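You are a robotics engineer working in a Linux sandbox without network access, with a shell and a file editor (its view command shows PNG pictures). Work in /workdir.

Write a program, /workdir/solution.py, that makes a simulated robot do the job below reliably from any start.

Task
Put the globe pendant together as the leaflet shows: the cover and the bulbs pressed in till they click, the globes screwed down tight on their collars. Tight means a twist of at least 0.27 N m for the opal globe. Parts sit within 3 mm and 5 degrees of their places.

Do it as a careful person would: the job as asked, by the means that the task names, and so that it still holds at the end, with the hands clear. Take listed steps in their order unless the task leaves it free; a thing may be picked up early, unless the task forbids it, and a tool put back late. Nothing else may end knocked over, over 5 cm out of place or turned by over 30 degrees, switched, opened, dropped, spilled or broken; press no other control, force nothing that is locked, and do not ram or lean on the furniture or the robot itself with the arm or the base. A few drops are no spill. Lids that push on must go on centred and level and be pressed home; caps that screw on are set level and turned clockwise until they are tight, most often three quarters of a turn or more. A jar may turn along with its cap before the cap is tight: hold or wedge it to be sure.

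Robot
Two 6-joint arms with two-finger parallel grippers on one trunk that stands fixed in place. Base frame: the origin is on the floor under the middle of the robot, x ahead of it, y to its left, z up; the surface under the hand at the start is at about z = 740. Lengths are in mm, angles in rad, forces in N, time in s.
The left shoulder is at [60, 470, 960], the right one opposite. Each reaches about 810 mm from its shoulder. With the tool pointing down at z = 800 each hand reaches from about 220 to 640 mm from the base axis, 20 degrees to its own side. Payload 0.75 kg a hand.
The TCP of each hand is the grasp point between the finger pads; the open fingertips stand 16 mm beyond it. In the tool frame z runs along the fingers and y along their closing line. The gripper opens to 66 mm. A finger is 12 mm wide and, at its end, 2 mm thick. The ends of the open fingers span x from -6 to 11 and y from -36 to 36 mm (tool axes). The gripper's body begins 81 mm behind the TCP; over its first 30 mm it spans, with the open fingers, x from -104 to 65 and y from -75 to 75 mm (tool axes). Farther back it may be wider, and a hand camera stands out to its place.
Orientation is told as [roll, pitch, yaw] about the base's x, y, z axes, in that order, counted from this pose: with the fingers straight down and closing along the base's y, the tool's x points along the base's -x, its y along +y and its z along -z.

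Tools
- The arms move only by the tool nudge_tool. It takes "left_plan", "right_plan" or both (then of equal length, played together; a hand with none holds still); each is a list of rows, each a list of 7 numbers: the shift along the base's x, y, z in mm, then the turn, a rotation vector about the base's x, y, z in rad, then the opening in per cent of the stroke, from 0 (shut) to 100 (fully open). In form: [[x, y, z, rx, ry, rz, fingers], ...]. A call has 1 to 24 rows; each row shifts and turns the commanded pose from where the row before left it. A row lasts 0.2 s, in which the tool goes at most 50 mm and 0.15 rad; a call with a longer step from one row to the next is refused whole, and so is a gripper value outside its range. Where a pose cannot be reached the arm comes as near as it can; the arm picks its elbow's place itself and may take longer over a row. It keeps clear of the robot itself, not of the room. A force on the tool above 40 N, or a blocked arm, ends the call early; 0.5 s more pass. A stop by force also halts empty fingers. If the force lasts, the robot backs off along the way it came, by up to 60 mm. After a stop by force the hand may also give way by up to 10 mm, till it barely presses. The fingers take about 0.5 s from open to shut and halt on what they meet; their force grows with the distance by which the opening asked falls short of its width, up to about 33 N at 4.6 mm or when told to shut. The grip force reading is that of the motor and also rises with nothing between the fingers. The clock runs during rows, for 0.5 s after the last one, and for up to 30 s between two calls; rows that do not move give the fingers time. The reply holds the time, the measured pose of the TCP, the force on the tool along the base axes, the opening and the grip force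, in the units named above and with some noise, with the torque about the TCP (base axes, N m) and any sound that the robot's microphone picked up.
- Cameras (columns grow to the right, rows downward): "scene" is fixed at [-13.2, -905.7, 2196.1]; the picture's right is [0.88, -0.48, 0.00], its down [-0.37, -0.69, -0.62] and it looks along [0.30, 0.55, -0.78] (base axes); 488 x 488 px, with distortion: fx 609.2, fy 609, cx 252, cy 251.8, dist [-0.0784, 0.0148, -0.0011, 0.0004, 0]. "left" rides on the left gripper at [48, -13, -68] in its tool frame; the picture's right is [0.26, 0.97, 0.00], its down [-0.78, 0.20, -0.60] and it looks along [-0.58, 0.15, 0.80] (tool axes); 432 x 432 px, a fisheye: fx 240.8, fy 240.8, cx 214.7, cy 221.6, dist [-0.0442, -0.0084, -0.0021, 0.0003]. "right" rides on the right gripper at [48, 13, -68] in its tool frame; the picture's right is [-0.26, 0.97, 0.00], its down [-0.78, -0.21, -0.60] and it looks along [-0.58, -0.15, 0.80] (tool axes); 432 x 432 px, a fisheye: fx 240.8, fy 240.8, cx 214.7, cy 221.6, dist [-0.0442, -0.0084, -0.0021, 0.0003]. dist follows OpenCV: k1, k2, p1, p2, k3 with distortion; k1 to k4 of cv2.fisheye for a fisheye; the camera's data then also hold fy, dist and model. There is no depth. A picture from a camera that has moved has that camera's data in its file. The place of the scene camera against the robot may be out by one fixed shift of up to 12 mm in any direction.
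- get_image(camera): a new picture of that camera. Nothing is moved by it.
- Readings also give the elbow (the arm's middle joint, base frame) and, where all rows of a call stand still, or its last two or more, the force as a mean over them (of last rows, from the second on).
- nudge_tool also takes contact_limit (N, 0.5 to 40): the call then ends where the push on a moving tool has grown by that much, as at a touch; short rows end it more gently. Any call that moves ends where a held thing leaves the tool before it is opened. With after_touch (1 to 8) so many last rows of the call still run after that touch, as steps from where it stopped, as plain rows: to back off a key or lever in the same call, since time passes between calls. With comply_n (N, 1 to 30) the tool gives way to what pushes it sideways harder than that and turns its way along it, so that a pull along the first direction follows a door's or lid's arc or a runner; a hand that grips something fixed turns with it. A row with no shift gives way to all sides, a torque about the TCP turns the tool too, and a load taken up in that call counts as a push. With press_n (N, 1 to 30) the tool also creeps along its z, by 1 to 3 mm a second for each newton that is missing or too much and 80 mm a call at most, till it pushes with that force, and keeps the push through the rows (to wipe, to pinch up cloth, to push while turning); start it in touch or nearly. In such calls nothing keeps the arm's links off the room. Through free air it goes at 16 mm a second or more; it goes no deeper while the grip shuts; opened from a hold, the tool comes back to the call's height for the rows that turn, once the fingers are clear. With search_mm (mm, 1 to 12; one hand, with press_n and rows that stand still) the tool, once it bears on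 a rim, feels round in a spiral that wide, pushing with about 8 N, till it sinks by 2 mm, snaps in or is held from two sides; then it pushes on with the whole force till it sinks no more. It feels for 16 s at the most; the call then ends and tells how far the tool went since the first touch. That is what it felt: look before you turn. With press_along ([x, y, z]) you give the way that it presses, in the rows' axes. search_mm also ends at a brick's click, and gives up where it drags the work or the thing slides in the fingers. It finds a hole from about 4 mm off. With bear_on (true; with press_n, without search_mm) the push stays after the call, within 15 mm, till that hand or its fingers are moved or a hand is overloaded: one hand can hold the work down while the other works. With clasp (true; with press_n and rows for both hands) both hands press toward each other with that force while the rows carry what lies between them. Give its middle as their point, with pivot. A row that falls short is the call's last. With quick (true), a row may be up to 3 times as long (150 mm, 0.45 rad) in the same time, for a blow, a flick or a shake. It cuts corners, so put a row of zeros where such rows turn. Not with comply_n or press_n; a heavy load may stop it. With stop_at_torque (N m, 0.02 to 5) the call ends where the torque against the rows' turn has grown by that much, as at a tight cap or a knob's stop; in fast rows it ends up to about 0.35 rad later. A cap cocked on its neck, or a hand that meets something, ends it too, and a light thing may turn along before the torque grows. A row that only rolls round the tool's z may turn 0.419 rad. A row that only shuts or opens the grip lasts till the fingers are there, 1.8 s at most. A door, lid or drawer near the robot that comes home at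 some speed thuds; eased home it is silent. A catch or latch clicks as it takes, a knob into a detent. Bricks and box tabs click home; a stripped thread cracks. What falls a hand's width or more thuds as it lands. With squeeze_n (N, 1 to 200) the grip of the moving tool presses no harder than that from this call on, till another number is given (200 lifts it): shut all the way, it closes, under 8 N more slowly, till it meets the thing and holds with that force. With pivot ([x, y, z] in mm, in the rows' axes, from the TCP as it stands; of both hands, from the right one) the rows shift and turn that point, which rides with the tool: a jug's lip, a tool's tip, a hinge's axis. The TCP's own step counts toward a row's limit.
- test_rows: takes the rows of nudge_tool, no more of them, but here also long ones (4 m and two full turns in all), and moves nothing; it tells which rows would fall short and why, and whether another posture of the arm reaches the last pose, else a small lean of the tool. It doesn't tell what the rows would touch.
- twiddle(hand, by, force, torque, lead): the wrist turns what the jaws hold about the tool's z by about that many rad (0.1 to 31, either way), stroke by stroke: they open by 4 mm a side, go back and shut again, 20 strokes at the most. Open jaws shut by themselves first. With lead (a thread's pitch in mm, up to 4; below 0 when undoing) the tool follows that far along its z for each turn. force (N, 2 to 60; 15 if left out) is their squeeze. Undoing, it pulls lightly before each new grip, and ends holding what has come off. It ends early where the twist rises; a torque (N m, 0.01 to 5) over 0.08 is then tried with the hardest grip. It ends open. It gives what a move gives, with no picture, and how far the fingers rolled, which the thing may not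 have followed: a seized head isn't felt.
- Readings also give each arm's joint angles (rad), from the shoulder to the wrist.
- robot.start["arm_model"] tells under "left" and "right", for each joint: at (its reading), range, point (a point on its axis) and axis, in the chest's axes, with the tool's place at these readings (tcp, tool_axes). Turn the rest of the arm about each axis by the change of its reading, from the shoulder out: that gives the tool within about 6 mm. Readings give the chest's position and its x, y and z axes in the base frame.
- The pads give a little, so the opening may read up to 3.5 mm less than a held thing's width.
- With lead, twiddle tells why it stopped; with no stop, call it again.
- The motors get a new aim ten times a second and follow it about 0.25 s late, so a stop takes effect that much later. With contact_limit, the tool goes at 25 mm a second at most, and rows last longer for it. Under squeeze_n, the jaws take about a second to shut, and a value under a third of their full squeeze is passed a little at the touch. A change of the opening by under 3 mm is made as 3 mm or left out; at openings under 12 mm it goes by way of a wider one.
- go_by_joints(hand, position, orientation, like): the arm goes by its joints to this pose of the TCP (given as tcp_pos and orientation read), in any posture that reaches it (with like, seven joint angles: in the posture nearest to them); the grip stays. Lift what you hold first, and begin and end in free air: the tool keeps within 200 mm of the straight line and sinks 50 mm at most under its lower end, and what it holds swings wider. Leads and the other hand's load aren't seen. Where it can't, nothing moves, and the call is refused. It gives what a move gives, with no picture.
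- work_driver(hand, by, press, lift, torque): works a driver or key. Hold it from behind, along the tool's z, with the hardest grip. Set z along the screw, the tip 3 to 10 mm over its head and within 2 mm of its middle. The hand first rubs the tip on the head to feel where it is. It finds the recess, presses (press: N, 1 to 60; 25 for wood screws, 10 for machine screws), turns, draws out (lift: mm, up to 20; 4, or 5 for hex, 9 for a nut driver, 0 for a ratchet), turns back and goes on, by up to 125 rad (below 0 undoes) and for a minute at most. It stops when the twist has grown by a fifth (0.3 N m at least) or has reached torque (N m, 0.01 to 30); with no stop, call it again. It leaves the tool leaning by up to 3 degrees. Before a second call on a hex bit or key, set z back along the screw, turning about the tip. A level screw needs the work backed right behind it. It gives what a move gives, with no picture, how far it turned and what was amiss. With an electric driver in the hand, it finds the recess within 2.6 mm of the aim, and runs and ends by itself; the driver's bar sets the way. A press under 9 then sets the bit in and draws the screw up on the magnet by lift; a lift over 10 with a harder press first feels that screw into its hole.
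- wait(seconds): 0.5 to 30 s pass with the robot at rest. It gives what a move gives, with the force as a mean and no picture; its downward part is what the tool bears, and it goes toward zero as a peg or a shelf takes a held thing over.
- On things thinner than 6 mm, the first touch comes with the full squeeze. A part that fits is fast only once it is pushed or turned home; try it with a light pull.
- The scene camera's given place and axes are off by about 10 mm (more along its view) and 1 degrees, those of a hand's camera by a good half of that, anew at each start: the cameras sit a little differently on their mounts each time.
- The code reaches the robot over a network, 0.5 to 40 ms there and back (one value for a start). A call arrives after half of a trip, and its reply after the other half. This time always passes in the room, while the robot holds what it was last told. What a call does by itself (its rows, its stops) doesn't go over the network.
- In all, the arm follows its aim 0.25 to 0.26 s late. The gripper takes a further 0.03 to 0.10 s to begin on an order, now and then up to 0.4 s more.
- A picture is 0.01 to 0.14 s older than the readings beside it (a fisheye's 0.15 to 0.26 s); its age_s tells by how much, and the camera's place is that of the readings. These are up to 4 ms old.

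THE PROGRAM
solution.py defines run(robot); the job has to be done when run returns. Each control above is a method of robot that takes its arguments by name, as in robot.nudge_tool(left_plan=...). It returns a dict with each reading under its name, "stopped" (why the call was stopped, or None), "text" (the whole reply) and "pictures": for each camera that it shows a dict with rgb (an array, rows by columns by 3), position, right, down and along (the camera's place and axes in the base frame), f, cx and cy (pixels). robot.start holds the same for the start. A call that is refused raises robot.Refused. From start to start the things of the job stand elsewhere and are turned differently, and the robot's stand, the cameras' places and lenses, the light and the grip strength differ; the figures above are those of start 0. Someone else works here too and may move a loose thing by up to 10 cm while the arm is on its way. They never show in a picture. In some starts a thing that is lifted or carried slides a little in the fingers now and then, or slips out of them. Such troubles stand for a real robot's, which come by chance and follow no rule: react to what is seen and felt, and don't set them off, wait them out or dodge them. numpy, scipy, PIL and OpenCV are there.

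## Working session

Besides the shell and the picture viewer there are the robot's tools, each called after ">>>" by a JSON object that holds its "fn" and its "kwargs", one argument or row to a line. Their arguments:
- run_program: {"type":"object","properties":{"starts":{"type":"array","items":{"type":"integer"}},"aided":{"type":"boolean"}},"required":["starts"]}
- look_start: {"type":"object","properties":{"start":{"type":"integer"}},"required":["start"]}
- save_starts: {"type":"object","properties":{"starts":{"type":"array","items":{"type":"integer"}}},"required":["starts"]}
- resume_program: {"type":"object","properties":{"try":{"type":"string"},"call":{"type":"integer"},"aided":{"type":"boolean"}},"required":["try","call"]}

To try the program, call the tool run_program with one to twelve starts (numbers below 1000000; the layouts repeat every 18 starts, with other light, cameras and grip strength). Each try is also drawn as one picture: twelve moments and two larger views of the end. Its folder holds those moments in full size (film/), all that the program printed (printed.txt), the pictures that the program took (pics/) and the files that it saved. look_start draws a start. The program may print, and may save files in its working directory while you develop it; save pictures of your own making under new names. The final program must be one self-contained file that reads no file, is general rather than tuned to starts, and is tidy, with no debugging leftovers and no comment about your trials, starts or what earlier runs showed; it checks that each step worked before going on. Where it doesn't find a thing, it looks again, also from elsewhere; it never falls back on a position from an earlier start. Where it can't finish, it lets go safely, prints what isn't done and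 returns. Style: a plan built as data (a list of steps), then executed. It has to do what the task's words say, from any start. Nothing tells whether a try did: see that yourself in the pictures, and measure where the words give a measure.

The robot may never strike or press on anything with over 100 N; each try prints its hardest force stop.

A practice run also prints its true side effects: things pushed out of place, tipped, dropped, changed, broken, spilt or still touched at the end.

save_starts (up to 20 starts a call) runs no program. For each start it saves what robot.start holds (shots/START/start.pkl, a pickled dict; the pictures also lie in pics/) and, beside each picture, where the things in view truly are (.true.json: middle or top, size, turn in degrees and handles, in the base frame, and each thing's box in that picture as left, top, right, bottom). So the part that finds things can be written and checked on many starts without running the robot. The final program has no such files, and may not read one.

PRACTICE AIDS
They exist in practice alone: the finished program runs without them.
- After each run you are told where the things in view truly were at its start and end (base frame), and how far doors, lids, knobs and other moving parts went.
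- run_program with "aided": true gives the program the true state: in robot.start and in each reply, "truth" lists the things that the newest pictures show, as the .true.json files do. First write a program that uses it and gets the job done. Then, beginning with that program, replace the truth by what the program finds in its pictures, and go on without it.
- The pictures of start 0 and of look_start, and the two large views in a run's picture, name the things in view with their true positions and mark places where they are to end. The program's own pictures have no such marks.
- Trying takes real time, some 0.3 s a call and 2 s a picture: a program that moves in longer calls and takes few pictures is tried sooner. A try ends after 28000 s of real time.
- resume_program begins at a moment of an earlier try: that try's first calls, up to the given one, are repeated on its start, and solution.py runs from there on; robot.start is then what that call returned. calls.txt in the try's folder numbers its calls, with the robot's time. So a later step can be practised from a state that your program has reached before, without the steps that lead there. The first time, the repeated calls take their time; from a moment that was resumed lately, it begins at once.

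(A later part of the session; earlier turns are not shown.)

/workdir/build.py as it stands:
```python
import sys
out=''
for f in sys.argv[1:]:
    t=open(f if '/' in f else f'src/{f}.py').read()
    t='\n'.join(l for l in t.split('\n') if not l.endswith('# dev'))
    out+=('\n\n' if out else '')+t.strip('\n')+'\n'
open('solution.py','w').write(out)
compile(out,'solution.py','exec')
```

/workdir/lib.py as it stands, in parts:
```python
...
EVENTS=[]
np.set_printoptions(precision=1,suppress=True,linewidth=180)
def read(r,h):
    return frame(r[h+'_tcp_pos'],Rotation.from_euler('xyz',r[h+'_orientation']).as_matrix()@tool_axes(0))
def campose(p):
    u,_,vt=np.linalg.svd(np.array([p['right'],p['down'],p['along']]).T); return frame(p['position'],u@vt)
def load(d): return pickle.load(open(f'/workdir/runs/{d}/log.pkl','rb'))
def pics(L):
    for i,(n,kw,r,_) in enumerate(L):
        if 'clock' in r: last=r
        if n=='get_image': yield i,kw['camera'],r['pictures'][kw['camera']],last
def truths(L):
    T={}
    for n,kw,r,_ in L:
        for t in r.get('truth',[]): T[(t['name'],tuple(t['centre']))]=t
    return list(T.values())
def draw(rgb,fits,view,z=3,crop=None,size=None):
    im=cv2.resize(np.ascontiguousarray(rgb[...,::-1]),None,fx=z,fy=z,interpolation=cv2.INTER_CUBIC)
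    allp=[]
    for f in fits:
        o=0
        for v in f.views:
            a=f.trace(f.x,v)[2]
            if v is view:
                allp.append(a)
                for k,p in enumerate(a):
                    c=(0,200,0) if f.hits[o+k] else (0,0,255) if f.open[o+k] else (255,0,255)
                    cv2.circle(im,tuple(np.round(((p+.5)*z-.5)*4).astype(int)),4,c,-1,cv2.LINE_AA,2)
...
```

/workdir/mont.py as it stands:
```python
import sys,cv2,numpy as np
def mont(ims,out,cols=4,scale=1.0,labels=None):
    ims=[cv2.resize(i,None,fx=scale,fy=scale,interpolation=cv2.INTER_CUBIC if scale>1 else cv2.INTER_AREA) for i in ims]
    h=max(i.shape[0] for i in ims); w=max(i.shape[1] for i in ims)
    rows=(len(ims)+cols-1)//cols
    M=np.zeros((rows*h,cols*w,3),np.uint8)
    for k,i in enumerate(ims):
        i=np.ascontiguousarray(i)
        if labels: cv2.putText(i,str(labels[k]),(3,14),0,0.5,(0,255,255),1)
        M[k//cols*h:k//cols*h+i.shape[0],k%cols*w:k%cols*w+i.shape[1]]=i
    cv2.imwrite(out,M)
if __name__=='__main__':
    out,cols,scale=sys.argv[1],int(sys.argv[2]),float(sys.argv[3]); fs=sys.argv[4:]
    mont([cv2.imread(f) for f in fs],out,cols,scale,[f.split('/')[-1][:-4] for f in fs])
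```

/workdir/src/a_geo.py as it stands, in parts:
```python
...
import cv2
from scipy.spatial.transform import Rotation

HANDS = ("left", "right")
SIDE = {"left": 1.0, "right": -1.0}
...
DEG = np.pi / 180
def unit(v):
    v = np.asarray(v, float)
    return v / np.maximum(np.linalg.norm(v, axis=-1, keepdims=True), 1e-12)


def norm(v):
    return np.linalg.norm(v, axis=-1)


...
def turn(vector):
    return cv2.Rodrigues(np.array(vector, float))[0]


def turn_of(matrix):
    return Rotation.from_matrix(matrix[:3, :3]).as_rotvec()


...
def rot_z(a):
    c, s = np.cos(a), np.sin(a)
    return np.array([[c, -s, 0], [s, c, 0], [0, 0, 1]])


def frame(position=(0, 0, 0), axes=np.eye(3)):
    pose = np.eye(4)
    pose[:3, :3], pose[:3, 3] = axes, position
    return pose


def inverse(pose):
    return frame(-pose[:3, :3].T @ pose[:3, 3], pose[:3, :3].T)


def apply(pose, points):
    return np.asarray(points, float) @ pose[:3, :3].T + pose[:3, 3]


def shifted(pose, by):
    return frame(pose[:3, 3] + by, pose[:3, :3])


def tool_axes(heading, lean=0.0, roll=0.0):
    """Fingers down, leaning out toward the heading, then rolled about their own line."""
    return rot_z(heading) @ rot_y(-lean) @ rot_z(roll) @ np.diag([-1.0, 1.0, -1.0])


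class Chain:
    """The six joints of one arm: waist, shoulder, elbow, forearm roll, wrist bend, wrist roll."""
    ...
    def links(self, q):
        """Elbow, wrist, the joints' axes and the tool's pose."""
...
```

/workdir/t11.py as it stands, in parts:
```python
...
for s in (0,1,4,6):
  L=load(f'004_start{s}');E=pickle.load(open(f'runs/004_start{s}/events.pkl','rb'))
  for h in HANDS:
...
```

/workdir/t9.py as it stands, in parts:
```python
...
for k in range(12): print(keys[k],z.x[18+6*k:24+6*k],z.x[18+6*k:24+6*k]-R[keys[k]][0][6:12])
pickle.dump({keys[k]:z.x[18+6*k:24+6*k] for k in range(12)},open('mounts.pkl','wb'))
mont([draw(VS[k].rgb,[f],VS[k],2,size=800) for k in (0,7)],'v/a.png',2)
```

```bash
cd /workdir
cat > src/c_arm.py <<'EOF'
STROKE = 66.0
MOUNTS = {"left": frame([47.7, -12.7, -67.2], turn([-0.5438, -0.4183, 1.2641])),
          "right": frame([47.7, 12.7, -67.2], turn([-0.4485, -0.5822, 1.7592]))}


class Setback(Exception):
    """A step did not work; the scene is looked at anew before it is tried again."""


def between(a, b, share):
    return frame(a[:3, 3] + share * (b[:3, 3] - a[:3, 3]), turn(share * turn_of(b @ inverse(a))) @ a[:3, :3])


class Arm:
    """One arm, driven by where its tool truly is.

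    errors holds the joints' offsets, the camera's shift and turn on its mount, and the shoulder's shift.
    lag is how far each joint's command leads the joint, which friction holds back by up to PLAY.
    """
    STIFFNESS = np.array([43, 265, 227, 10.6, 37, 10.4])
    PLAY = np.array([2.0, 11.5, 7.0, 3.0, 2.5, 2.0]) / 1000

    def __init__(self, rig, hand):
        self.rig, self.hand = rig, hand
        start = rig.robot.start
        self.chain = Chain(np.add(start["chest position"], start["arm_model"][hand]["point"][1]))
        self.errors = np.zeros(15)
        self.lag = np.zeros(6)
        self.strain = np.zeros(6)
        self.opening = STROKE
        self.read(start)

    def read(self, reply):
        axes = Rotation.from_euler("xyz", reply[self.hand + "_orientation"]).as_matrix() @ tool_axes(0)
        mirror = np.array([-SIDE[self.hand], 1, 1, -SIDE[self.hand], 1, -SIDE[self.hand]])
        coarse = np.delete(reply[self.hand + "_joint angles"], 2) * mirror
        fine = self.chain.joints(frame(reply[self.hand + "_tcp_pos"], axes))
        self.q = fine if fine is not None and np.abs(fine - coarse).max() < 0.1 else coarse
        self.width = reply[self.hand + "_width"]
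        self.force = np.array(reply[self.hand + "_force"])
        self.moment = np.array(reply[self.hand + "_moment"])

    def pose_at(self, q, errors=None):
        errors = self.errors if errors is None else errors
        return shifted(self.chain.pose(q + errors[:6]), errors[12:])

    def mount(self, errors=None):
        errors = self.errors if errors is None else errors
        return frame(errors[6:9]) @ MOUNTS[self.hand] @ frame(axes=turn(errors[9:12]))

    @property
    def pose(self):
        return self.pose_at(self.q)

    def reach(self, pose):
        q = self.chain.reach(shifted(pose, -self.errors[12:]))
        return None if q is None else q - self.errors[:6]

    def joints(self, pose):
        q = self.chain.joints(shifted(pose, -self.errors[12:]))
        if q is None:
            raise Setback(f"the {self.hand} arm cannot reach that far")
        return q - self.errors[:6]

    def jacobian(self, point=(0, 0, 0)):
        """How a point of the tool shifts, and the tool turns, with each joint."""
        elbow, wrist, axes, tool = self.chain.links(self.q + self.errors[:6])
        pivots = np.array([self.chain.shoulder, self.chain.shoulder, elbow, wrist, wrist, wrist])
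        return np.vstack([np.cross(axes, apply(tool, point) - pivots).T, axes.T])

    def send(self, aims, **options):
        """Play a run of commanded joint angles, of which the first is the present command."""
        poses = [self.chain.pose(q) for q in aims]
        rows = [[*(b - a)[:3, 3], *turn_of(b @ inverse(a)), 100 * self.opening / STROKE]
                for a, b in zip(poses, poses[1:])]
        for part in np.array_split(rows, -(-len(rows) // 24)):
            reply = self.rig.call("nudge_tool", **{self.hand + "_plan": part.tolist()}, **options)
            if reply["stopped"]:
                break
        return reply

    def follow(self, path, speed=170.0):
        """Go through joint angles that lie close together, easing in and out, with the commands leading."""
        path = np.array([self.q, *path])
        poses = [self.chain.pose(q) for q in path]
        legs = [max(norm((b - a)[:3, 3]), 310 * norm(turn_of(b @ inverse(a))), 1e-6) for a, b in zip(poses, poses[1:])]
        way = np.r_[0, np.cumsum(np.maximum(legs, 130 * np.abs(np.diff(path, axis=0)).max(1)))]
        strides, count = np.zeros(1), 0
        while strides.sum() < way[-1]:
            count += 1
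            k = np.arange(count)
            strides = np.minimum(0.2 * speed, np.minimum(10 + 12 * k, 3 + 8 * k[::-1] ** 1.5))
        marks = np.r_[0, np.cumsum(strides)] * way[-1] / strides.sum()
        steps = np.stack([np.interp(marks, way, joint) for joint in path.T], 1)
        aims, lag = [self.q + self.lag], self.lag
        for before, step in zip(steps, steps[1:]):
            lag = np.where(np.abs(step - before) > 0.0004, np.sign(step - before) * self.PLAY, lag)
            aims.append(step + lag)
        reply = self.send(np.array(aims) + self.strain)
        self.lag = lag
        if reply["stopped"]:
            raise Setback(f"the {self.hand} arm was stopped: {reply['stopped']}")

    def glide(self, *poses, speed=170.0):
        """Go through poses of the tool in straight lines."""
        path = []
        for a, b in zip([self.pose, *poses], poses):
            count = int(norm((b - a)[:3, 3]) / 8 + norm(turn_of(b @ inverse(a))) / 0.05) + 1
            path += [self.joints(between(a, b, (k + 1) / count)) for k in range(count)]
        self.follow(path, speed)

    def settle(self, goal, point=(0, 0, 12), across=0.35, height=1.5, lean=0.7 * DEG):
        """Creep up on a pose, where it can without turning the two heavy joints back."""
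        allowed = np.array([across, across, height, lean, lean, lean])
        boost = np.zeros(6)
        for _ in range(7):
            miss = np.r_[apply(goal, point) - apply(self.pose, point), turn_of(goal @ inverse(self.pose))] / allowed
            if np.abs(miss).max() < 1:
                break
            weights = np.array([2, 2, 1, 1, 1, 1])
            slopes = self.jacobian(point) / allowed[:, None]
            onward = np.sign(self.lag) * [0, 1, 1, 0, 0, 0]
            bounds = np.where(onward > 0, 0, -1.0), np.where(onward < 0, 0, 1.0)
            system = np.vstack([slopes * weights[:, None], np.diag([120, 40, 40, 10, 10, 10])])
            step = lsq_linear(system, np.r_[miss * weights, np.zeros(6)], bounds, method="bvls").x
            if np.abs(slopes @ step - miss).max() > 0.85:
                step = self.joints(goal) - self.q
            before = self.q
            self.follow([self.q + step + boost * (boost * step > 0)], 60)
            stuck = (np.abs(step) > 0.001) & ((self.q - before) * np.sign(step) < 0.0007)
            boost = np.where(stuck, 0.25 * np.sign(step) * self.PLAY, 0)
        EVENTS.append(("settle", _, np.r_[apply(goal, point) - apply(self.pose, point), turn_of(goal @ inverse(self.pose)) / DEG]))  # dev

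    def bear(self, force, point=(0, 0, 12), rate=20.0):
        """Lean on what the tool touches with this force (base axes) by bending the soft joints."""
        strain = self.jacobian(point)[:3].T @ force / 1000 / self.STIFFNESS
        way = norm(self.jacobian(point)[:3] @ (strain - self.strain))
        aims = self.q + self.lag + np.linspace(self.strain, strain, int(way / rate / 0.2) + 2)
        self.strain = strain
        return self.send(aims)

    def grip(self, opening, squeeze=200.0):
        self.opening = float(np.clip(opening, 0, STROKE))
        return self.send([self.q, self.q], squeeze_n=squeeze)


class Rig:
    """The robot: its calls, its two arms and its cameras."""

    def __init__(self, robot):
        self.robot = robot
        self.arms = {hand: Arm(self, hand) for hand in HANDS}

    def call(self, name, **arguments):
        try:
            reply = getattr(self.robot, name)(**arguments)
        except self.robot.Refused as refusal:
            raise Setback(f"{name} was refused: {refusal}") from refusal
        for arm in self.arms.values():
            arm.read(reply)
        return reply
EOF
sed -i 's/^from scipy.spatial.transform import Rotation/from scipy.optimize import least_squares, lsq_linear\n&/' src/a_geo.py
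cat > t12.py <<'EOF'
from lib import *
O=pickle.load(open('obs.pkl','rb'));MS=pickle.load(open('mounts.pkl','rb'));out={}
for s in (0,1,4,6,8,13):
  key=[t for t in truths(load(f'004_start{s}')) if 'canopy' in t['name']][0]['centre'][0]
  for h in HANDS:
    c=Chain([60,470*SIDE[h],960])
    V=[(c.joints(o[3]),o[5]) for o in O if o[0]==s and o[1]==h and o[5]]
    sig=np.r_[[1.5,.7,.7,2.5,2,3],[.2]*3,[.1]*3,[5]*3];x0=np.r_[[0]*6,MS[s,h],0,0,0]
    def f(x):
        r=[]
        for q,ob in V:
            T=frame(x[12:15])@c.pose(q+x[:6]*DEG)@frame(x[6:9])@MOUNTS[h]@frame(axes=turn(x[9:12]*DEG))
            for n,P,m,su,se in ob:
                if su>0.85 and se>0.9: r+=list((unit(apply(inverse(T),P))-unit(m))[:2]*240)
        return np.r_[np.array(r)/.45,(x-x0)/sig]
    x=least_squares(f,x0,x_scale=sig,loss='soft_l1').x; x[:6]*=DEG;x[9:12]*=DEG
    out.setdefault(key,{'s':s})[h]=x.round(5).tolist()
open('exp/cal.py','w').write('CAL='+repr(out)+'''
np.set_printoptions(precision=1,suppress=True,linewidth=180)
def setup(robot):
    rig=Rig(robot); TR=robot.start['truth']
    t=[t for t in TR if 'canopy' in t['name']][0]; c=CAL[t['centre'][0]]
    for h in HANDS: rig.arms[h].errors=np.array(c[h])
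    return rig,c['s'],TR
def extra(r):
    return ' | '.join(l for l in r['text'].split('\\n') if not l.startswith(('left','right','chest','clock')))
def say(tag,a,r=None):
    print(tag,a.pose[:3,3],'w',a.width,'F',a.force,'M',a.moment.tolist(),extra(r) if r else '')
def near(TR,name,p):
    return min([t for t in TR if name in t['name']],key=lambda t:norm(np.array(t['centre'])[:len(p)]-p))
def snap(a,name,tag='',cam=None):
    r=a.rig.robot.get_image(camera=cam or a.hand)
    try:
        t=near(r['truth'],name,a.pose[:3,3]); print('  pic',len(REC.log)-1,tag,name,t['centre'],t['yaw'],t['tilt'],'in hand',apply(inverse(a.pose),t['centre']))
    except ValueError: print('  pic no',name)
    return r['truth']
def az(a,p): return np.arctan2(*(np.array(p)[:2]-a.chain.shoulder[:2])[::-1])
def jm(a,T): a.follow(np.linspace(a.q,a.joints(T),30)[1:])
def at(p,R,pt): return frame(np.array(p)-R@np.array(pt),R)
def cpose(TR):
    t=[t for t in TR if 'canopy' in t['name']][0]; return frame([*t['centre'][:2],740],rot_z(t['yaw']*DEG))
''')
EOF
python3 t12.py
cat > exp/e2.py <<'EOF'
def run(robot):
    rig,s,TR=setup(robot); L,R=rig.arms['left'],rig.arms['right']; C=cpose(TR)
    def pick(a,T,op,name,sq=200,up=90):
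        jm(a,frame([*T[:2,3],930],T[:3,:3])); a.opening=op; a.glide(shifted(T,[0,0,45])); a.settle(shifted(T,[0,0,42])); snap(a,name,'over')
        a.glide(shifted(T,[0,0,2]),speed=60); a.settle(T); say('at',a); say('grip',a,a.grip(0,sq)); snap(a,name,'gripped')
        a.glide(shifted(T,[0,0,up])); say('lifted',a); return near(snap(a,name,'lifted'),name,a.pose[:3,3])
    def over(a,T,name):
        a.glide(frame([*a.pose[:2,3],900],a.pose[:3,:3])); jm(a,frame([*T[:2,3],max(885,T[2,3]+15)],T[:3,:3]))
        a.glide(shifted(T,[0,0,6]),speed=60); a.settle(shifted(T,[0,0,3])); say('hover',a); snap(a,name,'hover')
    def seek(a,name,n):
        say('seek',a,a.send([a.q]*3,press_n=n,search_mm=3,press_along=[0,0,-1])); snap(a,name,'sought')
    def collar(a,p,sock,lean):
        t=near(TR,'collar',p); Rg=tool_axes(az(a,p)); t=pick(a,at([*t['centre'][:2],744.5],Rg,[3,0,12.5]),56,'collar')
        over(a,at(sock+[0,0,4.5],tool_axes(az(a,sock)),apply(inverse(a.pose),t['centre'])),'collar')
        a.glide(shifted(a.pose,[0,0,-9]),speed=20); say('down',a); snap(a,'collar','down')
        seek(a,'collar',5); a.grip(56); a.glide(shifted(a.pose,[0,0,50])); snap(a,'collar','left')
    if s==13:
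        jm(L,frame([250,400,980],tool_axes(0)))
        p=apply(C,[60,0,99]); T=at(p,tool_axes(az(R,p),25*DEG),[2,0,5]); pick(R,T,56,'canopy',up=30)
        R.glide(shifted(R.pose,[0,0,20])); say('up',R); snap(R,'canopy'); snap(R,'canopy',cam='scene')
        R.glide(shifted(R.pose,[-45,-10,0]),speed=50); say('moved',R); snap(R,'canopy')
        R.glide(frame([*R.pose[:2,3],T[2,3]-5],T[:3,:3]),speed=30); R.grip(60); R.glide(shifted(R.pose,[0,0,60])); snap(R,'canopy')
    if s==4:
        jm(L,frame([250,400,980],tool_axes(0)))
        t=near(TR,'bulb',[541,-410]); sock=apply(C,[150,0,92])
        for k,hd in enumerate((0,45,90,-45)):
            jm(R,at([467,-182,880],tool_axes(hd*DEG),[-10,0,15])); R.glide(shifted(R.pose,[0,0,-85])); snap(R,'bulb')
        R.glide(shifted(R.pose,[0,0,100]))
        t=pick(R,at([*t['centre'][:2],772],tool_axes((t['yaw']+180)*DEG,15*DEG),[3,0,10]),40,'bulb',15)
        over(R,at(sock+[0,0,21],tool_axes(10*DEG,15*DEG),apply(inverse(R.pose),t['centre'])),'bulb')
        R.grip(0); seek(R,'bulb',20); R.grip(40); R.glide(shifted(R.pose,[0,0,50])); snap(R,'bulb','left')
    if s==1:
        jm(L,frame([250,400,980],tool_axes(0)))
        t=near(TR,'bulb',[625,-412]); sock=apply(C,[150,0,92])
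        t=pick(R,at([*t['centre'][:2],772],tool_axes((t['yaw']+90)*DEG,15*DEG),[3,0,10]),40,'bulb',15)
        over(R,at(sock+[0,0,21],tool_axes(0,15*DEG),apply(inverse(R.pose),t['centre'])),'bulb')
        R.grip(0); seek(R,'bulb',20); R.grip(40); R.glide(shifted(R.pose,[0,0,50])); snap(R,'bulb','left')
    if s==8:
        jm(R,frame([250,-400,980],tool_axes(0)))
        t=near(TR,'cover',[0,0]); hd=(t['yaw']-90)*DEG
        t=pick(L,at([*t['centre'][:2],754],tool_axes(hd,20*DEG),[3,0,10]),62,'cover')
        over(L,at(apply(C,[0,0,40]),tool_axes(-3*DEG,20*DEG),apply(inverse(L.pose),t['centre'])),'cover')
        seek(L,'cover',20); L.grip(60); L.glide(shifted(L.pose,[0,0,50])); snap(L,'cover','left')
    if s==0:
        jm(R,frame([250,-400,980],tool_axes(0))); sock=apply(C,[-150,0,92])
        collar(L,[305,156],sock,0)
        t=near(TR,'globe',[383,133]); t=pick(L,at([*t['centre'][:2],774],tool_axes(az(L,t['centre'])),[1,0,6]),66,'globe')
        over(L,at(sock+[0,0,32],tool_axes(az(L,sock)),apply(inverse(L.pose),t['centre'])),'globe')
        seek(L,'globe',5)
        for k in range(3):
            say('twiddle',L,rig.call('twiddle',hand='left',by=8,force=15,torque=0.35,lead=2)); snap(L,'globe')
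        L.opening=66; L.glide(shifted(L.pose,[0,0,45])); print(near(snap(L,'globe'),'canopy',[0,0]))
    print([(e[1],e[2][:3].round(1).tolist()) for e in EVENTS])
EOF
python3 build.py a_geo c_arm exp/cal.py exp/e2.py z_dev
```

```text
(no output)
```

>>> {"fn": "run_program", "kwargs": {
  "starts": [0,1,4,8,13],
  "aided": true
}}

```text
start 0: the program ran to its end; ended at 147 s after 69 calls; force stops 0; side effects: none; picture: runs/005_start0/film.png
truly, at the start (base frame, mm): pendant canopy middle [545.0, 8.0, 803.0], turned -93.0 degrees; brass collar middle [305.0, 156.0, 744.0], turned 113.0 degrees; brass collar middle [373.0, 60.0, 744.0], turned -79.0 degrees; brass collar middle [397.0, -59.0, 744.0], turned 50.0 degrees; brass collar middle [642.0, 98.0, 744.0], turned 86.0 degrees; terminal cover middle [707.0, -176.0, 750.0], turned 0.0 degrees; capsule bulb middle [336.0, 36.0, 747.0], turned -40.0 degrees; opal globe middle [568.0, 627.0, 765.0], turned -7.0 degrees; capsule bulb middle [682.0, -120.0, 761.0], turned 102.0 degrees; opal globe middle [383.0, 133.0, 772.0], turned -173.0 degrees; capsule bulb middle [445.0, -321.0, 761.0], turned 23.0 degrees; opal globe middle [687.0, 412.0, 772.0], turned -137.0 degrees; capsule bulb middle [487.0, -282.0, 761.0], turned 174.0 degrees; opal globe middle [272.0, 396.0, 768.0], turned 23.0 degrees; bulb holder middle [540.0, -320.0, 750.0], turned -90.0 degrees; globe holder middle [537.0, 347.0, 752.0], turned -112.0 degrees
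truly, at the end (base frame, mm): pendant canopy middle [543.0, 10.0, 803.0], turned -92.0 degrees; brass collar middle [549.0, 160.0, 819.0], turned 135.0 degrees; brass collar middle [373.0, 60.0, 744.0], turned -79.0 degrees; brass collar middle [397.0, -59.0, 744.0], turned 50.0 degrees; brass collar middle [642.0, 98.0, 744.0], turned 86.0 degrees; terminal cover middle [707.0, -176.0, 750.0], turned 0.0 degrees; capsule bulb middle [336.0, 36.0, 747.0], turned -40.0 degrees; opal globe middle [568.0, 627.0, 765.0], turned -7.0 degrees; capsule bulb middle [682.0, -120.0, 761.0], turned 102.0 degrees; opal globe middle [548.0, 159.0, 859.0], turned 45.0 degrees; capsule bulb middle [445.0, -321.0, 761.0], turned 23.0 degrees; opal globe middle [687.0, 412.0, 772.0], turned -137.0 degrees; capsule bulb middle [487.0, -282.0, 761.0], turned 174.0 degrees; opal globe middle [272.0, 396.0, 768.0], turned 23.0 degrees; globe holder middle [537.0, 347.0, 752.0], turned -112.0 degrees; bulb holder middle [540.0, -320.0, 750.0], turned -90.0 degrees
ollar [553.0, 159.0, 819.0] 135.0 0 in hand [ 4.1 -7.6 50.7]
  pic 40 over globe [383.0, 133.0, 772.0] -173.0 0 in hand [ 1.1  0.2 50.1]
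at [384.  131.9 778.8] w 65.6 F [-4.2  4.5  1.5] M [-0.18, -0.04, 0.03] 
grip [383.8 132.6 778.8] w 58.0 F [-4.2  3.4  2.4] M [0.05, 0.0, -0.01] 
  pic 48 gripped globe [383.0, 133.0, 772.0] -173.0 0 in hand [ 0.7 -0.3  6.8]
lifted [385.1 131.5 865.4] w 58.0 F [ 2.3 -3.3 -3. ] M [0.01, 0.03, -0.04] 
  pic 50 lifted globe [385.0, 132.0, 859.0] -173.0 0 in hand [0.4 0.2 6.4]
hover [552.9 158.  871.7] w 58.0 F [14.9 -9.  -2.2] M [-0.15, -0.05, 0.0] 
  pic 61 hover globe [552.0, 158.0, 865.0] -160.0 1 in hand [ 0.8 -0.4  6.7]
seek [549.3 158.5 862.7] w 55.9 F [-4.4  2.6  0.2] M [-0.08, -0.15, 0.06] the left tool went since the first touch: [-4.3, 0.9, -7.2] | stopped in row 2 (left hand): it sank and bears again, or is held from two sides; the commanded pose is now the measured one
  pic 63 sought globe [548.0, 159.0, 860.0] -165.0 0 in hand [ 1.5 -0.3  2.6]
twiddle [545.8 160.  881.1] w 65.9 F [-5.5  4.6 -1.4] M [-0.08, -0.09, -0.01] stopped: the force on the tool changed by as much as was asked; the commanded pose is now the measured one | fingers rolled: 2.618 | strokes: 2
  pic 65  globe [548.0, 159.0, 859.0] 45.0 0 in hand [ 2.3  0.7 22.1]
twiddle [544.2 161.3 921. ] w 66.0 F [-7.5  4.1 -1.7] M [-0.12, -0.11, -0.05] stopped: the force on the tool changed by as much as was asked; the commanded pose is now the measured one | fingers rolled: 0.0 | strokes: 0
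  pic 67  globe [548.0, 159.0, 859.0] 45.0 0 in hand [ 5.   1.4 61.9]
twiddle [545.1 160.5 919.3] w 0.0 F [ 1.2 -0.7 -0.1] M [-0.01, 0.07, -0.03] fingers rolled: 0.0 | strokes: 0 | stopped: the jaws are shut, and hold nothing
  pic 69  globe [548.0, 159.0, 859.0] 45.0 0 in hand [ 3.6  1.  60.2]
Traceback (most recent call last):
  File "solution.py", line 387, in run
    _inner_run(REC)
    ~~~~~~~~~~^^^^^
  File "solution.py", line 354, in run
    L.opening=66; L.glide(shifted(L.pose,[0,0,45])); print(near(snap(L,'globe'),'canopy',[0,0]))
                  ~~~~~~~^^^^^^^^^^^^^^^^^^^^^^^^^^
  File "solution.py", line 223, in glide
    path += [self.joints(between(a, b, (k + 1) / count)) for k in range(count)]
             ~~~~~~~~~~~^^^^^^^^^^^^^^^^^^^^^^^^^^^^^^^^
  File "solution.py", line 176, in joints
    raise Setback(f"the {self.hand} arm cannot reach that far")
<run_path>.Setback: the left arm cannot reach that far

real 188 s, cpu 0 s, 69 calls, 15 pics (23 s)

start 1: the program ran to its end; ended at 40 s after 34 calls; force stops 0; side effects: none; picture: runs/005_start1/film.png
truly, at the start (base frame, mm): pendant canopy middle [570.0, 0.0, 803.0], turned -90.0 degrees; brass collar middle [689.0, 128.0, 744.0], turned -162.0 degrees; brass collar middle [433.0, -174.0, 744.0], turned 29.0 degrees; brass collar middle [367.0, 269.0, 744.0], turned 164.0 degrees; brass collar middle [319.0, -210.0, 744.0], turned -85.0 degrees; terminal cover middle [448.0, 23.0, 750.0], turned -156.0 degrees; capsule bulb middle [625.0, -412.0, 761.0], turned -51.0 degrees; opal globe middle [687.0, 351.0, 772.0], turned -133.0 degrees; capsule bulb middle [356.0, -225.0, 761.0], turned -138.0 degrees; opal globe middle [555.0, 452.0, 772.0], turned 45.0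 degrees; capsule bulb middle [675.0, -132.0, 761.0], turned 104.0 degrees; opal globe middle [344.0, 86.0, 768.0], turned 30.0 degrees; capsule bulb middle [387.0, -85.0, 761.0], turned 127.0 degrees; opal globe middle [671.0, 35.0, 772.0], turned 110.0 degrees; globe holder middle [558.0, 294.0, 752.0], turned -89.0 degrees; bulb holder middle [540.0, -320.0, 750.0], turned -90.0 degrees
truly, at the end (base frame, mm): pendant canopy middle [570.0, 0.0, 803.0], turned -90.0 degrees; brass collar middle [689.0, 128.0, 744.0], turned -162.0 degrees; brass collar middle [433.0, -174.0, 744.0], turned 29.0 degrees; brass collar middle [367.0, 269.0, 744.0], turned 164.0 degrees; brass collar middle [319.0, -210.0, 744.0], turned -85.0 degrees; terminal cover middle [448.0, 23.0, 750.0], turned -156.0 degrees; capsule bulb middle [570.0, -150.0, 845.0], turned -92.0 degrees; opal globe middle [687.0, 351.0, 772.0], turned -133.0 degrees; capsule bulb middle [356.0, -225.0, 761.0], turned -138.0 degrees; opal globe middle [555.0, 452.0, 772.0], turned 45.0 degrees; capsule bulb middle [675.0, -132.0, 761.0], turned 104.0 degrees; opal globe middle [344.0, 86.0, 768.0], turned 30.0 degrees; capsule bulb middle [387.0, -85.0, 761.0], turned 127.0 degrees; opal globe middle [671.0, 35.0, 772.0], turned 110.0 degrees; bulb holder middle [540.0, -320.0, 750.0], turned -90.0 degrees; leaflet middle [844.0, -19.0, 873.0], turned -91.0 degrees
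  pic 5 over bulb [625.0, -412.0, 761.0] -51.0 0 in hand [17.  -0.1 61.2]
at [ 626.  -412.6  783. ] w 40.0 F [-4.9  0.6  0.9] M [0.04, -0.03, -0.05] 
grip [ 625.7 -411.2  782.5] w 13.4 F [-5.7 -0.3  0.4] M [-0.06, -0.15, -0.02] 
  pic 15 gripped bulb [625.0, -412.0, 761.0] -51.0 0 in hand [ 6.5 -0.1 20.5]
lifted [ 626.7 -413.   865.4] w 13.4 F [ 1.7  0.6 -4.4] M [0.02, -0.16, -0.07] 
  pic 17 lifted bulb [627.0, -414.0, 843.0] -51.0 1 in hand [ 5.9 -1.1 21.6]
hover [ 569.1 -150.   878. ] w 13.4 F [ 8.6  5.2 -1.3] M [0.11, -0.04, 0.03] 
  pic 28 hover bulb [570.0, -151.0, 857.0] -90.0 0 in hand [ 4.6 -0.9 20.5]
seek [ 571.5 -149.7  865.4] w 13.0 F [-2.7 -1.6  5.1] M [0.07, -0.03, 0.03] the right tool went since the first touch: [0.8, -0.1, -7.2] | stopped in row 2 (right hand): it sank and bears again, or is held from two sides; the commanded pose is now the measured one
  pic 31 sought bulb [571.0, -150.0, 845.0] -89.0 4 in hand [ 6.7 -0.7 19.2]
  pic 34 left bulb [570.0, -150.0, 845.0] -92.0 0 in hand [19.1 -2.8 54.9]
[]
real 48 s, cpu 0 s, 34 calls, 6 pics (9 s)

start 4: the program ran to its end; ended at 80 s after 54 calls; force stops 0; side effects: none; picture: runs/005_start4/film.png
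truly, at the start (base frame, mm): pendant canopy middle [577.0, -59.0, 803.0], turned -80.0 degrees; brass collar middle [276.0, 64.0, 744.0], turned 144.0 degrees; brass collar middle [304.0, -156.0, 744.0], turned 99.0 degrees; brass collar middle [447.0, -11.0, 744.0], turned 157.0 degrees; brass collar middle [284.0, -303.0, 744.0], turned -86.0 degrees; terminal cover middle [575.0, -316.0, 750.0], turned 150.0 degrees; capsule bulb middle [541.0, -410.0, 761.0], turned -158.0 degrees; opal globe middle [401.0, -20.0, 772.0], turned -119.0 degrees; capsule bulb middle [389.0, -408.0, 761.0], turned 89.0 degrees; opal globe middle [545.0, 376.0, 772.0], turned -96.0 degrees; capsule bulb middle [467.0, -182.0, 761.0], turned -28.0 degrees; opal globe middle [628.0, 243.0, 772.0], turned 150.0 degrees; capsule bulb middle [433.0, -464.0, 761.0], turned -114.0 degrees; opal globe middle [363.0, 250.0, 772.0], turned 87.0 degrees; bulb holder middle [460.0, -368.0, 750.0], turned -99.0 degrees; globe holder middle [495.0, 260.0, 752.0], turned -90.0 degrees
truly, at the end (base frame, mm): pendant canopy middle [577.0, -59.0, 803.0], turned -80.0 degrees; brass collar middle [276.0, 64.0, 744.0], turned 144.0 degrees; brass collar middle [304.0, -156.0, 744.0], turned 99.0 degrees; brass collar middle [447.0, -11.0, 744.0], turned 157.0 degrees; brass collar middle [284.0, -303.0, 744.0], turned -86.0 degrees; terminal cover middle [575.0, -316.0, 750.0], turned 150.0 degrees; capsule bulb middle [548.0, -135.0, 764.0], turned 19.0 degrees; opal globe middle [401.0, -20.0, 772.0], turned -119.0 degrees; capsule bulb middle [389.0, -408.0, 761.0], turned 89.0 degrees; opal globe middle [545.0, 376.0, 772.0], turned -96.0 degrees; capsule bulb middle [467.0, -182.0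, 761.0], turned -28.0 degrees; opal globe middle [628.0, 243.0, 772.0], turned 150.0 degrees; capsule bulb middle [433.0, -464.0, 761.0], turned -114.0 degrees; opal globe middle [363.0, 250.0, 772.0], turned 87.0 degrees; bulb holder middle [460.0, -368.0, 750.0], turned -99.0 degrees; leaflet middle [810.0, -34.0, 873.0], turned -85.0 degrees
  pic 4  bulb [467.0, -182.0, 761.0] -28.0 0 in hand [-13.5   3.1  45.2]
  pic 7  bulb [467.0, -182.0, 761.0] -28.0 0 in hand [-10.1  -0.5  50.4]
  pic 10  bulb [467.0, -182.0, 761.0] -28.0 0 in hand [-9.3 -0.9 49. ]
  pic 14  bulb [467.0, -182.0, 761.0] -28.0 0 in hand [-8.5  1.7 48.3]
  pic 25 over bulb [541.0, -410.0, 761.0] -158.0 0 in hand [19.   0.4 62.3]
at [ 541.2 -408.9  783.6] w 40.0 F [ 4.4  0.4 -5.9] M [0.04, -0.17, -0.06] 
grip [ 541.2 -408.7  784. ] w 13.3 F [ 5.3  1.2 -0.4] M [0.05, -0.08, -0.05] 
  pic 35 gripped bulb [541.0, -410.0, 761.0] -158.0 1 in hand [ 6.3 -1.3 22.1]
lifted [ 540.9 -411.1  868.1] w 13.3 F [ 0.6 -0.5 -4.7] M [0.02, -0.19, -0.02] 
  pic 37 lifted bulb [540.0, -412.0, 845.0] -157.0 1 in hand [ 6.8 -0.7 22.1]
hover [ 603.4 -206.5  879.2] w 13.3 F [15.5  7.8  0. ] M [-0.08, 0.12, -0.01] 
  pic 48 hover bulb [604.0, -207.0, 856.0] -169.0 1 in hand [ 5.6 -0.6 22.5]
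seek [ 606.4 -205.   873.1] w 13.0 F [ 0.4  0.2 11.6] M [-0.22, 0.25, -0.03] the right tool went since the first touch: [0.6, 0.0, -2.5]
  pic 51 sought bulb [607.0, -205.0, 853.0] -160.0 1 in hand [ 5.7 -0.4 19.3]
  pic 54 left bulb [548.0, -135.0, 764.0] 19.0 91 in hand [ 75.   79.2 115.2]
[]
real 82 s, cpu 0 s, 54 calls, 10 pics (14 s)

start 8: the program ran to its end; ended at 28 s after 22 calls; force stops 1, the hardest at 40 N; side effects: pl cover is still touched; pl base is still touched; picture: runs/005_start8/film.png
truly, at the start (base frame, mm): pendant canopy middle [523.0, 46.0, 803.0], turned -93.0 degrees; brass collar middle [393.0, -68.0, 744.0], turned 164.0 degrees; brass collar middle [323.0, 128.0, 744.0], turned -23.0 degrees; brass collar middle [418.0, -168.0, 744.0], turned 83.0 degrees; brass collar middle [618.0, -291.0, 744.0], turned -84.0 degrees; terminal cover middle [328.0, 41.0, 750.0], turned 54.0 degrees; capsule bulb middle [618.0, -207.0, 761.0], turned -106.0 degrees; opal globe middle [503.0, 505.0, 772.0], turned 2.0 degrees; capsule bulb middle [622.0, -297.0, 761.0], turned 33.0 degrees; opal globe middle [613.0, 418.0, 772.0], turned -166.0 degrees; capsule bulb middle [404.0, -174.0, 770.0], turned -165.0 degrees; opal globe middle [640.0, 128.0, 772.0], turned -114.0 degrees; capsule bulb middle [571.0, -264.0, 748.0], turned -79.0 degrees; opal globe middle [336.0, 338.0, 772.0], turned -99.0 degrees; bulb holder middle [504.0, -268.0, 750.0], turned -92.0 degrees; globe holder middle [485.0, 401.0, 752.0], turned -97.0 degrees
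truly, at the end (base frame, mm): pendant canopy middle [527.0, 44.0, 803.0], turned -93.0 degrees; brass collar middle [393.0, -68.0, 744.0], turned 164.0 degrees; brass collar middle [323.0, 128.0, 744.0], turned -23.0 degrees; brass collar middle [418.0, -168.0, 744.0], turned 83.0 degrees; brass collar middle [618.0, -291.0, 744.0], turned -84.0 degrees; terminal cover middle [526.0, 42.0, 796.0], turned 87.0 degrees; capsule bulb middle [618.0, -207.0, 761.0], turned -106.0 degrees; opal globe middle [503.0, 505.0, 772.0], turned 2.0 degrees; capsule bulb middle [622.0, -297.0, 761.0], turned 33.0 degrees; opal globe middle [613.0, 418.0, 772.0], turned -166.0 degrees; capsule bulb middle [404.0, -174.0, 770.0], turned -165.0 degrees; opal globe middle [640.0, 128.0, 772.0], turned -114.0 degrees; capsule bulb middle [571.0, -264.0, 748.0], turned -79.0 degrees; opal globe middle [336.0, 338.0, 772.0], turned -99.0 degrees; leaflet middle [807.0, 58.0, 873.0], turned -93.0 degrees; bulb holder middle [504.0, -268.0, 750.0], turned -92.0 degrees
  pic 5 over cover [328.0, 41.0, 750.0] 54.0 0 in hand [18.6  0.6 52.6]
at [328.5  42.1 764.5] w 61.9 F [-0.9  2.5  2.6] M [0.17, 0.07, 0.09] 
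grip [328.3  41.8 764.4] w 44.8 F [-2.5  4.3  2.8] M [0.02, -0.05, -0.01] 
  pic 15 gripped cover [329.0, 41.0, 750.0] 54.0 0 in hand [ 3.9 -0.4 13.9]
lifted [326.2  40.5 850.5] w 44.8 F [ 0.4  0.  -5.3] M [-0.17, -0.12, -0.07] 
  pic 17 lifted cover [327.0, 40.0, 836.0] 54.0 1 in hand [ 3.9  0.1 14. ]
Traceback (most recent call last):
  File "solution.py", line 387, in run
    _inner_run(REC)
    ~~~~~~~~~~^^^^^
  File "solution.py", line 344, in run
    over(L,at(apply(C,[0,0,40]),tool_axes(-3*DEG,20*DEG),apply(inverse(L.pose),t['centre'])),'cover')
    ~~~~^^^^^^^^^^^^^^^^^^^^^^^^^^^^^^^^^^^^^^^^^^^^^^^^^^^^^^^^^^^^^^^^^^^^^^^^^^^^^^^^^^^^^^^^^^^^^
  File "solution.py", line 311, in over
    a.glide(shifted(T,[0,0,6]),speed=60); a.settle(shifted(T,[0,0,3])); say('hover',a); snap(a,name,'hover')
                                          ~~~~~~~~^^^^^^^^^^^^^^^^^^^^
  File "solution.py", line 243, in settle
    self.follow([self.q + step + boost * (boost * step > 0)], 60)
    ~~~~~~~~~~~^^^^^^^^^^^^^^^^^^^^^^^^^^^^^^^^^^^^^^^^^^^^^^^^^^
  File "solution.py", line 216, in follow
    raise Setback(f"the {self.hand} arm was stopped: {reply['stopped']}")
<run_path>.Setback: the left arm was stopped: stopped in row 3 (left hand): the force on the tool passed its limit at 40 N (the readings are from after the stop); the commanded pose is now the measured one

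real 31 s, cpu 0 s, 22 calls, 3 pics (4 s)

start 13: the program ran to its end; ended at 24 s after 27 calls; force stops 1, the hardest at 40 N; side effects: pl base is still touched; picture: runs/005_start13/film.png
truly, at the start (base frame, mm): pendant canopy middle [528.0, 39.0, 803.0], turned -90.0 degrees; brass collar middle [400.0, -66.0, 744.0], turned -157.0 degrees; brass collar middle [628.0, 57.0, 744.0], turned 13.0 degrees; brass collar middle [343.0, 280.0, 744.0], turned 170.0 degrees; brass collar middle [299.0, -179.0, 744.0], turned -54.0 degrees; terminal cover middle [254.0, -85.0, 750.0], turned -134.0 degrees; capsule bulb middle [620.0, -131.0, 761.0], turned -117.0 degrees; opal globe middle [620.0, 452.0, 772.0], turned -43.0 degrees; capsule bulb middle [544.0, -276.0, 761.0], turned 15.0 degrees; opal globe middle [365.0, 430.0, 772.0], turned 156.0 degrees; capsule bulb middle [380.0, -332.0, 761.0], turned -27.0 degrees; opal globe middle [354.0, 282.0, 781.0], turned -166.0 degrees; opal globe middle [618.0, 326.0, 772.0], turned -175.0 degrees; globe holder middle [495.0, 360.0, 752.0], turned -90.0 degrees; bulb holder middle [490.0, -270.0, 750.0], turned -90.0 degrees
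truly, at the end (base frame, mm): pendant canopy middle [520.0, 29.0, 803.0], turned -91.0 degrees; brass collar middle [400.0, -66.0, 744.0], turned -157.0 degrees; brass collar middle [628.0, 57.0, 744.0], turned 13.0 degrees; brass collar middle [343.0, 280.0, 744.0], turned 170.0 degrees; brass collar middle [299.0, -179.0, 744.0], turned -54.0 degrees; terminal cover middle [254.0, -85.0, 750.0], turned -134.0 degrees; capsule bulb middle [620.0, -131.0, 761.0], turned -117.0 degrees; opal globe middle [620.0, 452.0, 772.0], turned -43.0 degrees; opal globe middle [365.0, 430.0, 772.0], turned 156.0 degrees; capsule bulb middle [380.0, -332.0, 761.0], turned -27.0 degrees; opal globe middle [354.0, 282.0, 781.0], turned -166.0 degrees; capsule bulb middle [480.0, -398.0, 761.0], turned 113.0 degrees; opal globe middle [618.0, 326.0, 772.0], turned -175.0 degrees; bulb holder middle [490.0, -270.0, 750.0], turned -90.0 degrees; leaflet middle [767.0, 89.0, 873.0], turned -90.0 degrees; globe holder middle [495.0, 360.0, 752.0], turned -90.0 degrees
  pic 11 over canopy [528.0, 39.0, 803.0] -90.0 0 in hand [-2.5 42.2 94.3]
at [527.8 -23.4 841.2] w 56.2 F [-2.8 -3.3  1.5] M [-0.01, 0.12, 0.01] 
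grip [527.2 -22.5 841.1] w 28.4 F [-2.8 -2.6  1.9] M [0.17, 0.39, 0.25] 
  pic 21 gripped canopy [528.0, 39.0, 803.0] -90.0 0 in hand [-24.2  44.1  51.9]
lifted [521.  -26.7 841.1] w 28.4 F [  1.7   1.3 -19.1] M [-0.14, -0.17, -0.07] 
  pic 23 lifted canopy [523.0, 34.0, 804.0] -90.0 0 in hand [-26.9  42.2  50.6]
up [520.3 -27.4 850.3] w 28.4 F [  2.8   3.  -22.2] M [-0.12, -0.3, -0.1] 
  pic 25  canopy [522.0, 32.0, 810.0] -90.0 2 in hand [-25.9  41.3  52.8]
  pic 26  canopy [522.0, 32.0, 810.0] -90.0 2 in hand [-25.9  41.3  52.8]
Traceback (most recent call last):
  File "solution.py", line 387, in run
    _inner_run(REC)
    ~~~~~~~~~~^^^^^
  File "solution.py", line 323, in run
    R.glide(shifted(R.pose,[-45,-10,0]),speed=50); say('moved',R); snap(R,'canopy')
    ~~~~~~~^^^^^^^^^^^^^^^^^^^^^^^^^^^^^^^^^^^^^^
  File "solution.py", line 224, in glide
    self.follow(path, speed)
    ~~~~~~~~~~~^^^^^^^^^^^^^
  File "solution.py", line 216, in follow
    raise Setback(f"the {self.hand} arm was stopped: {reply['stopped']}")
<run_path>.Setback: the right arm was stopped: stopped in row 3 (right hand): the force on the tool passed its limit at 40 N (the readings are from after the stop); the commanded pose is now the measured one

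real 29 s, cpu 0 s, 27 calls, 5 pics (7 s)
```

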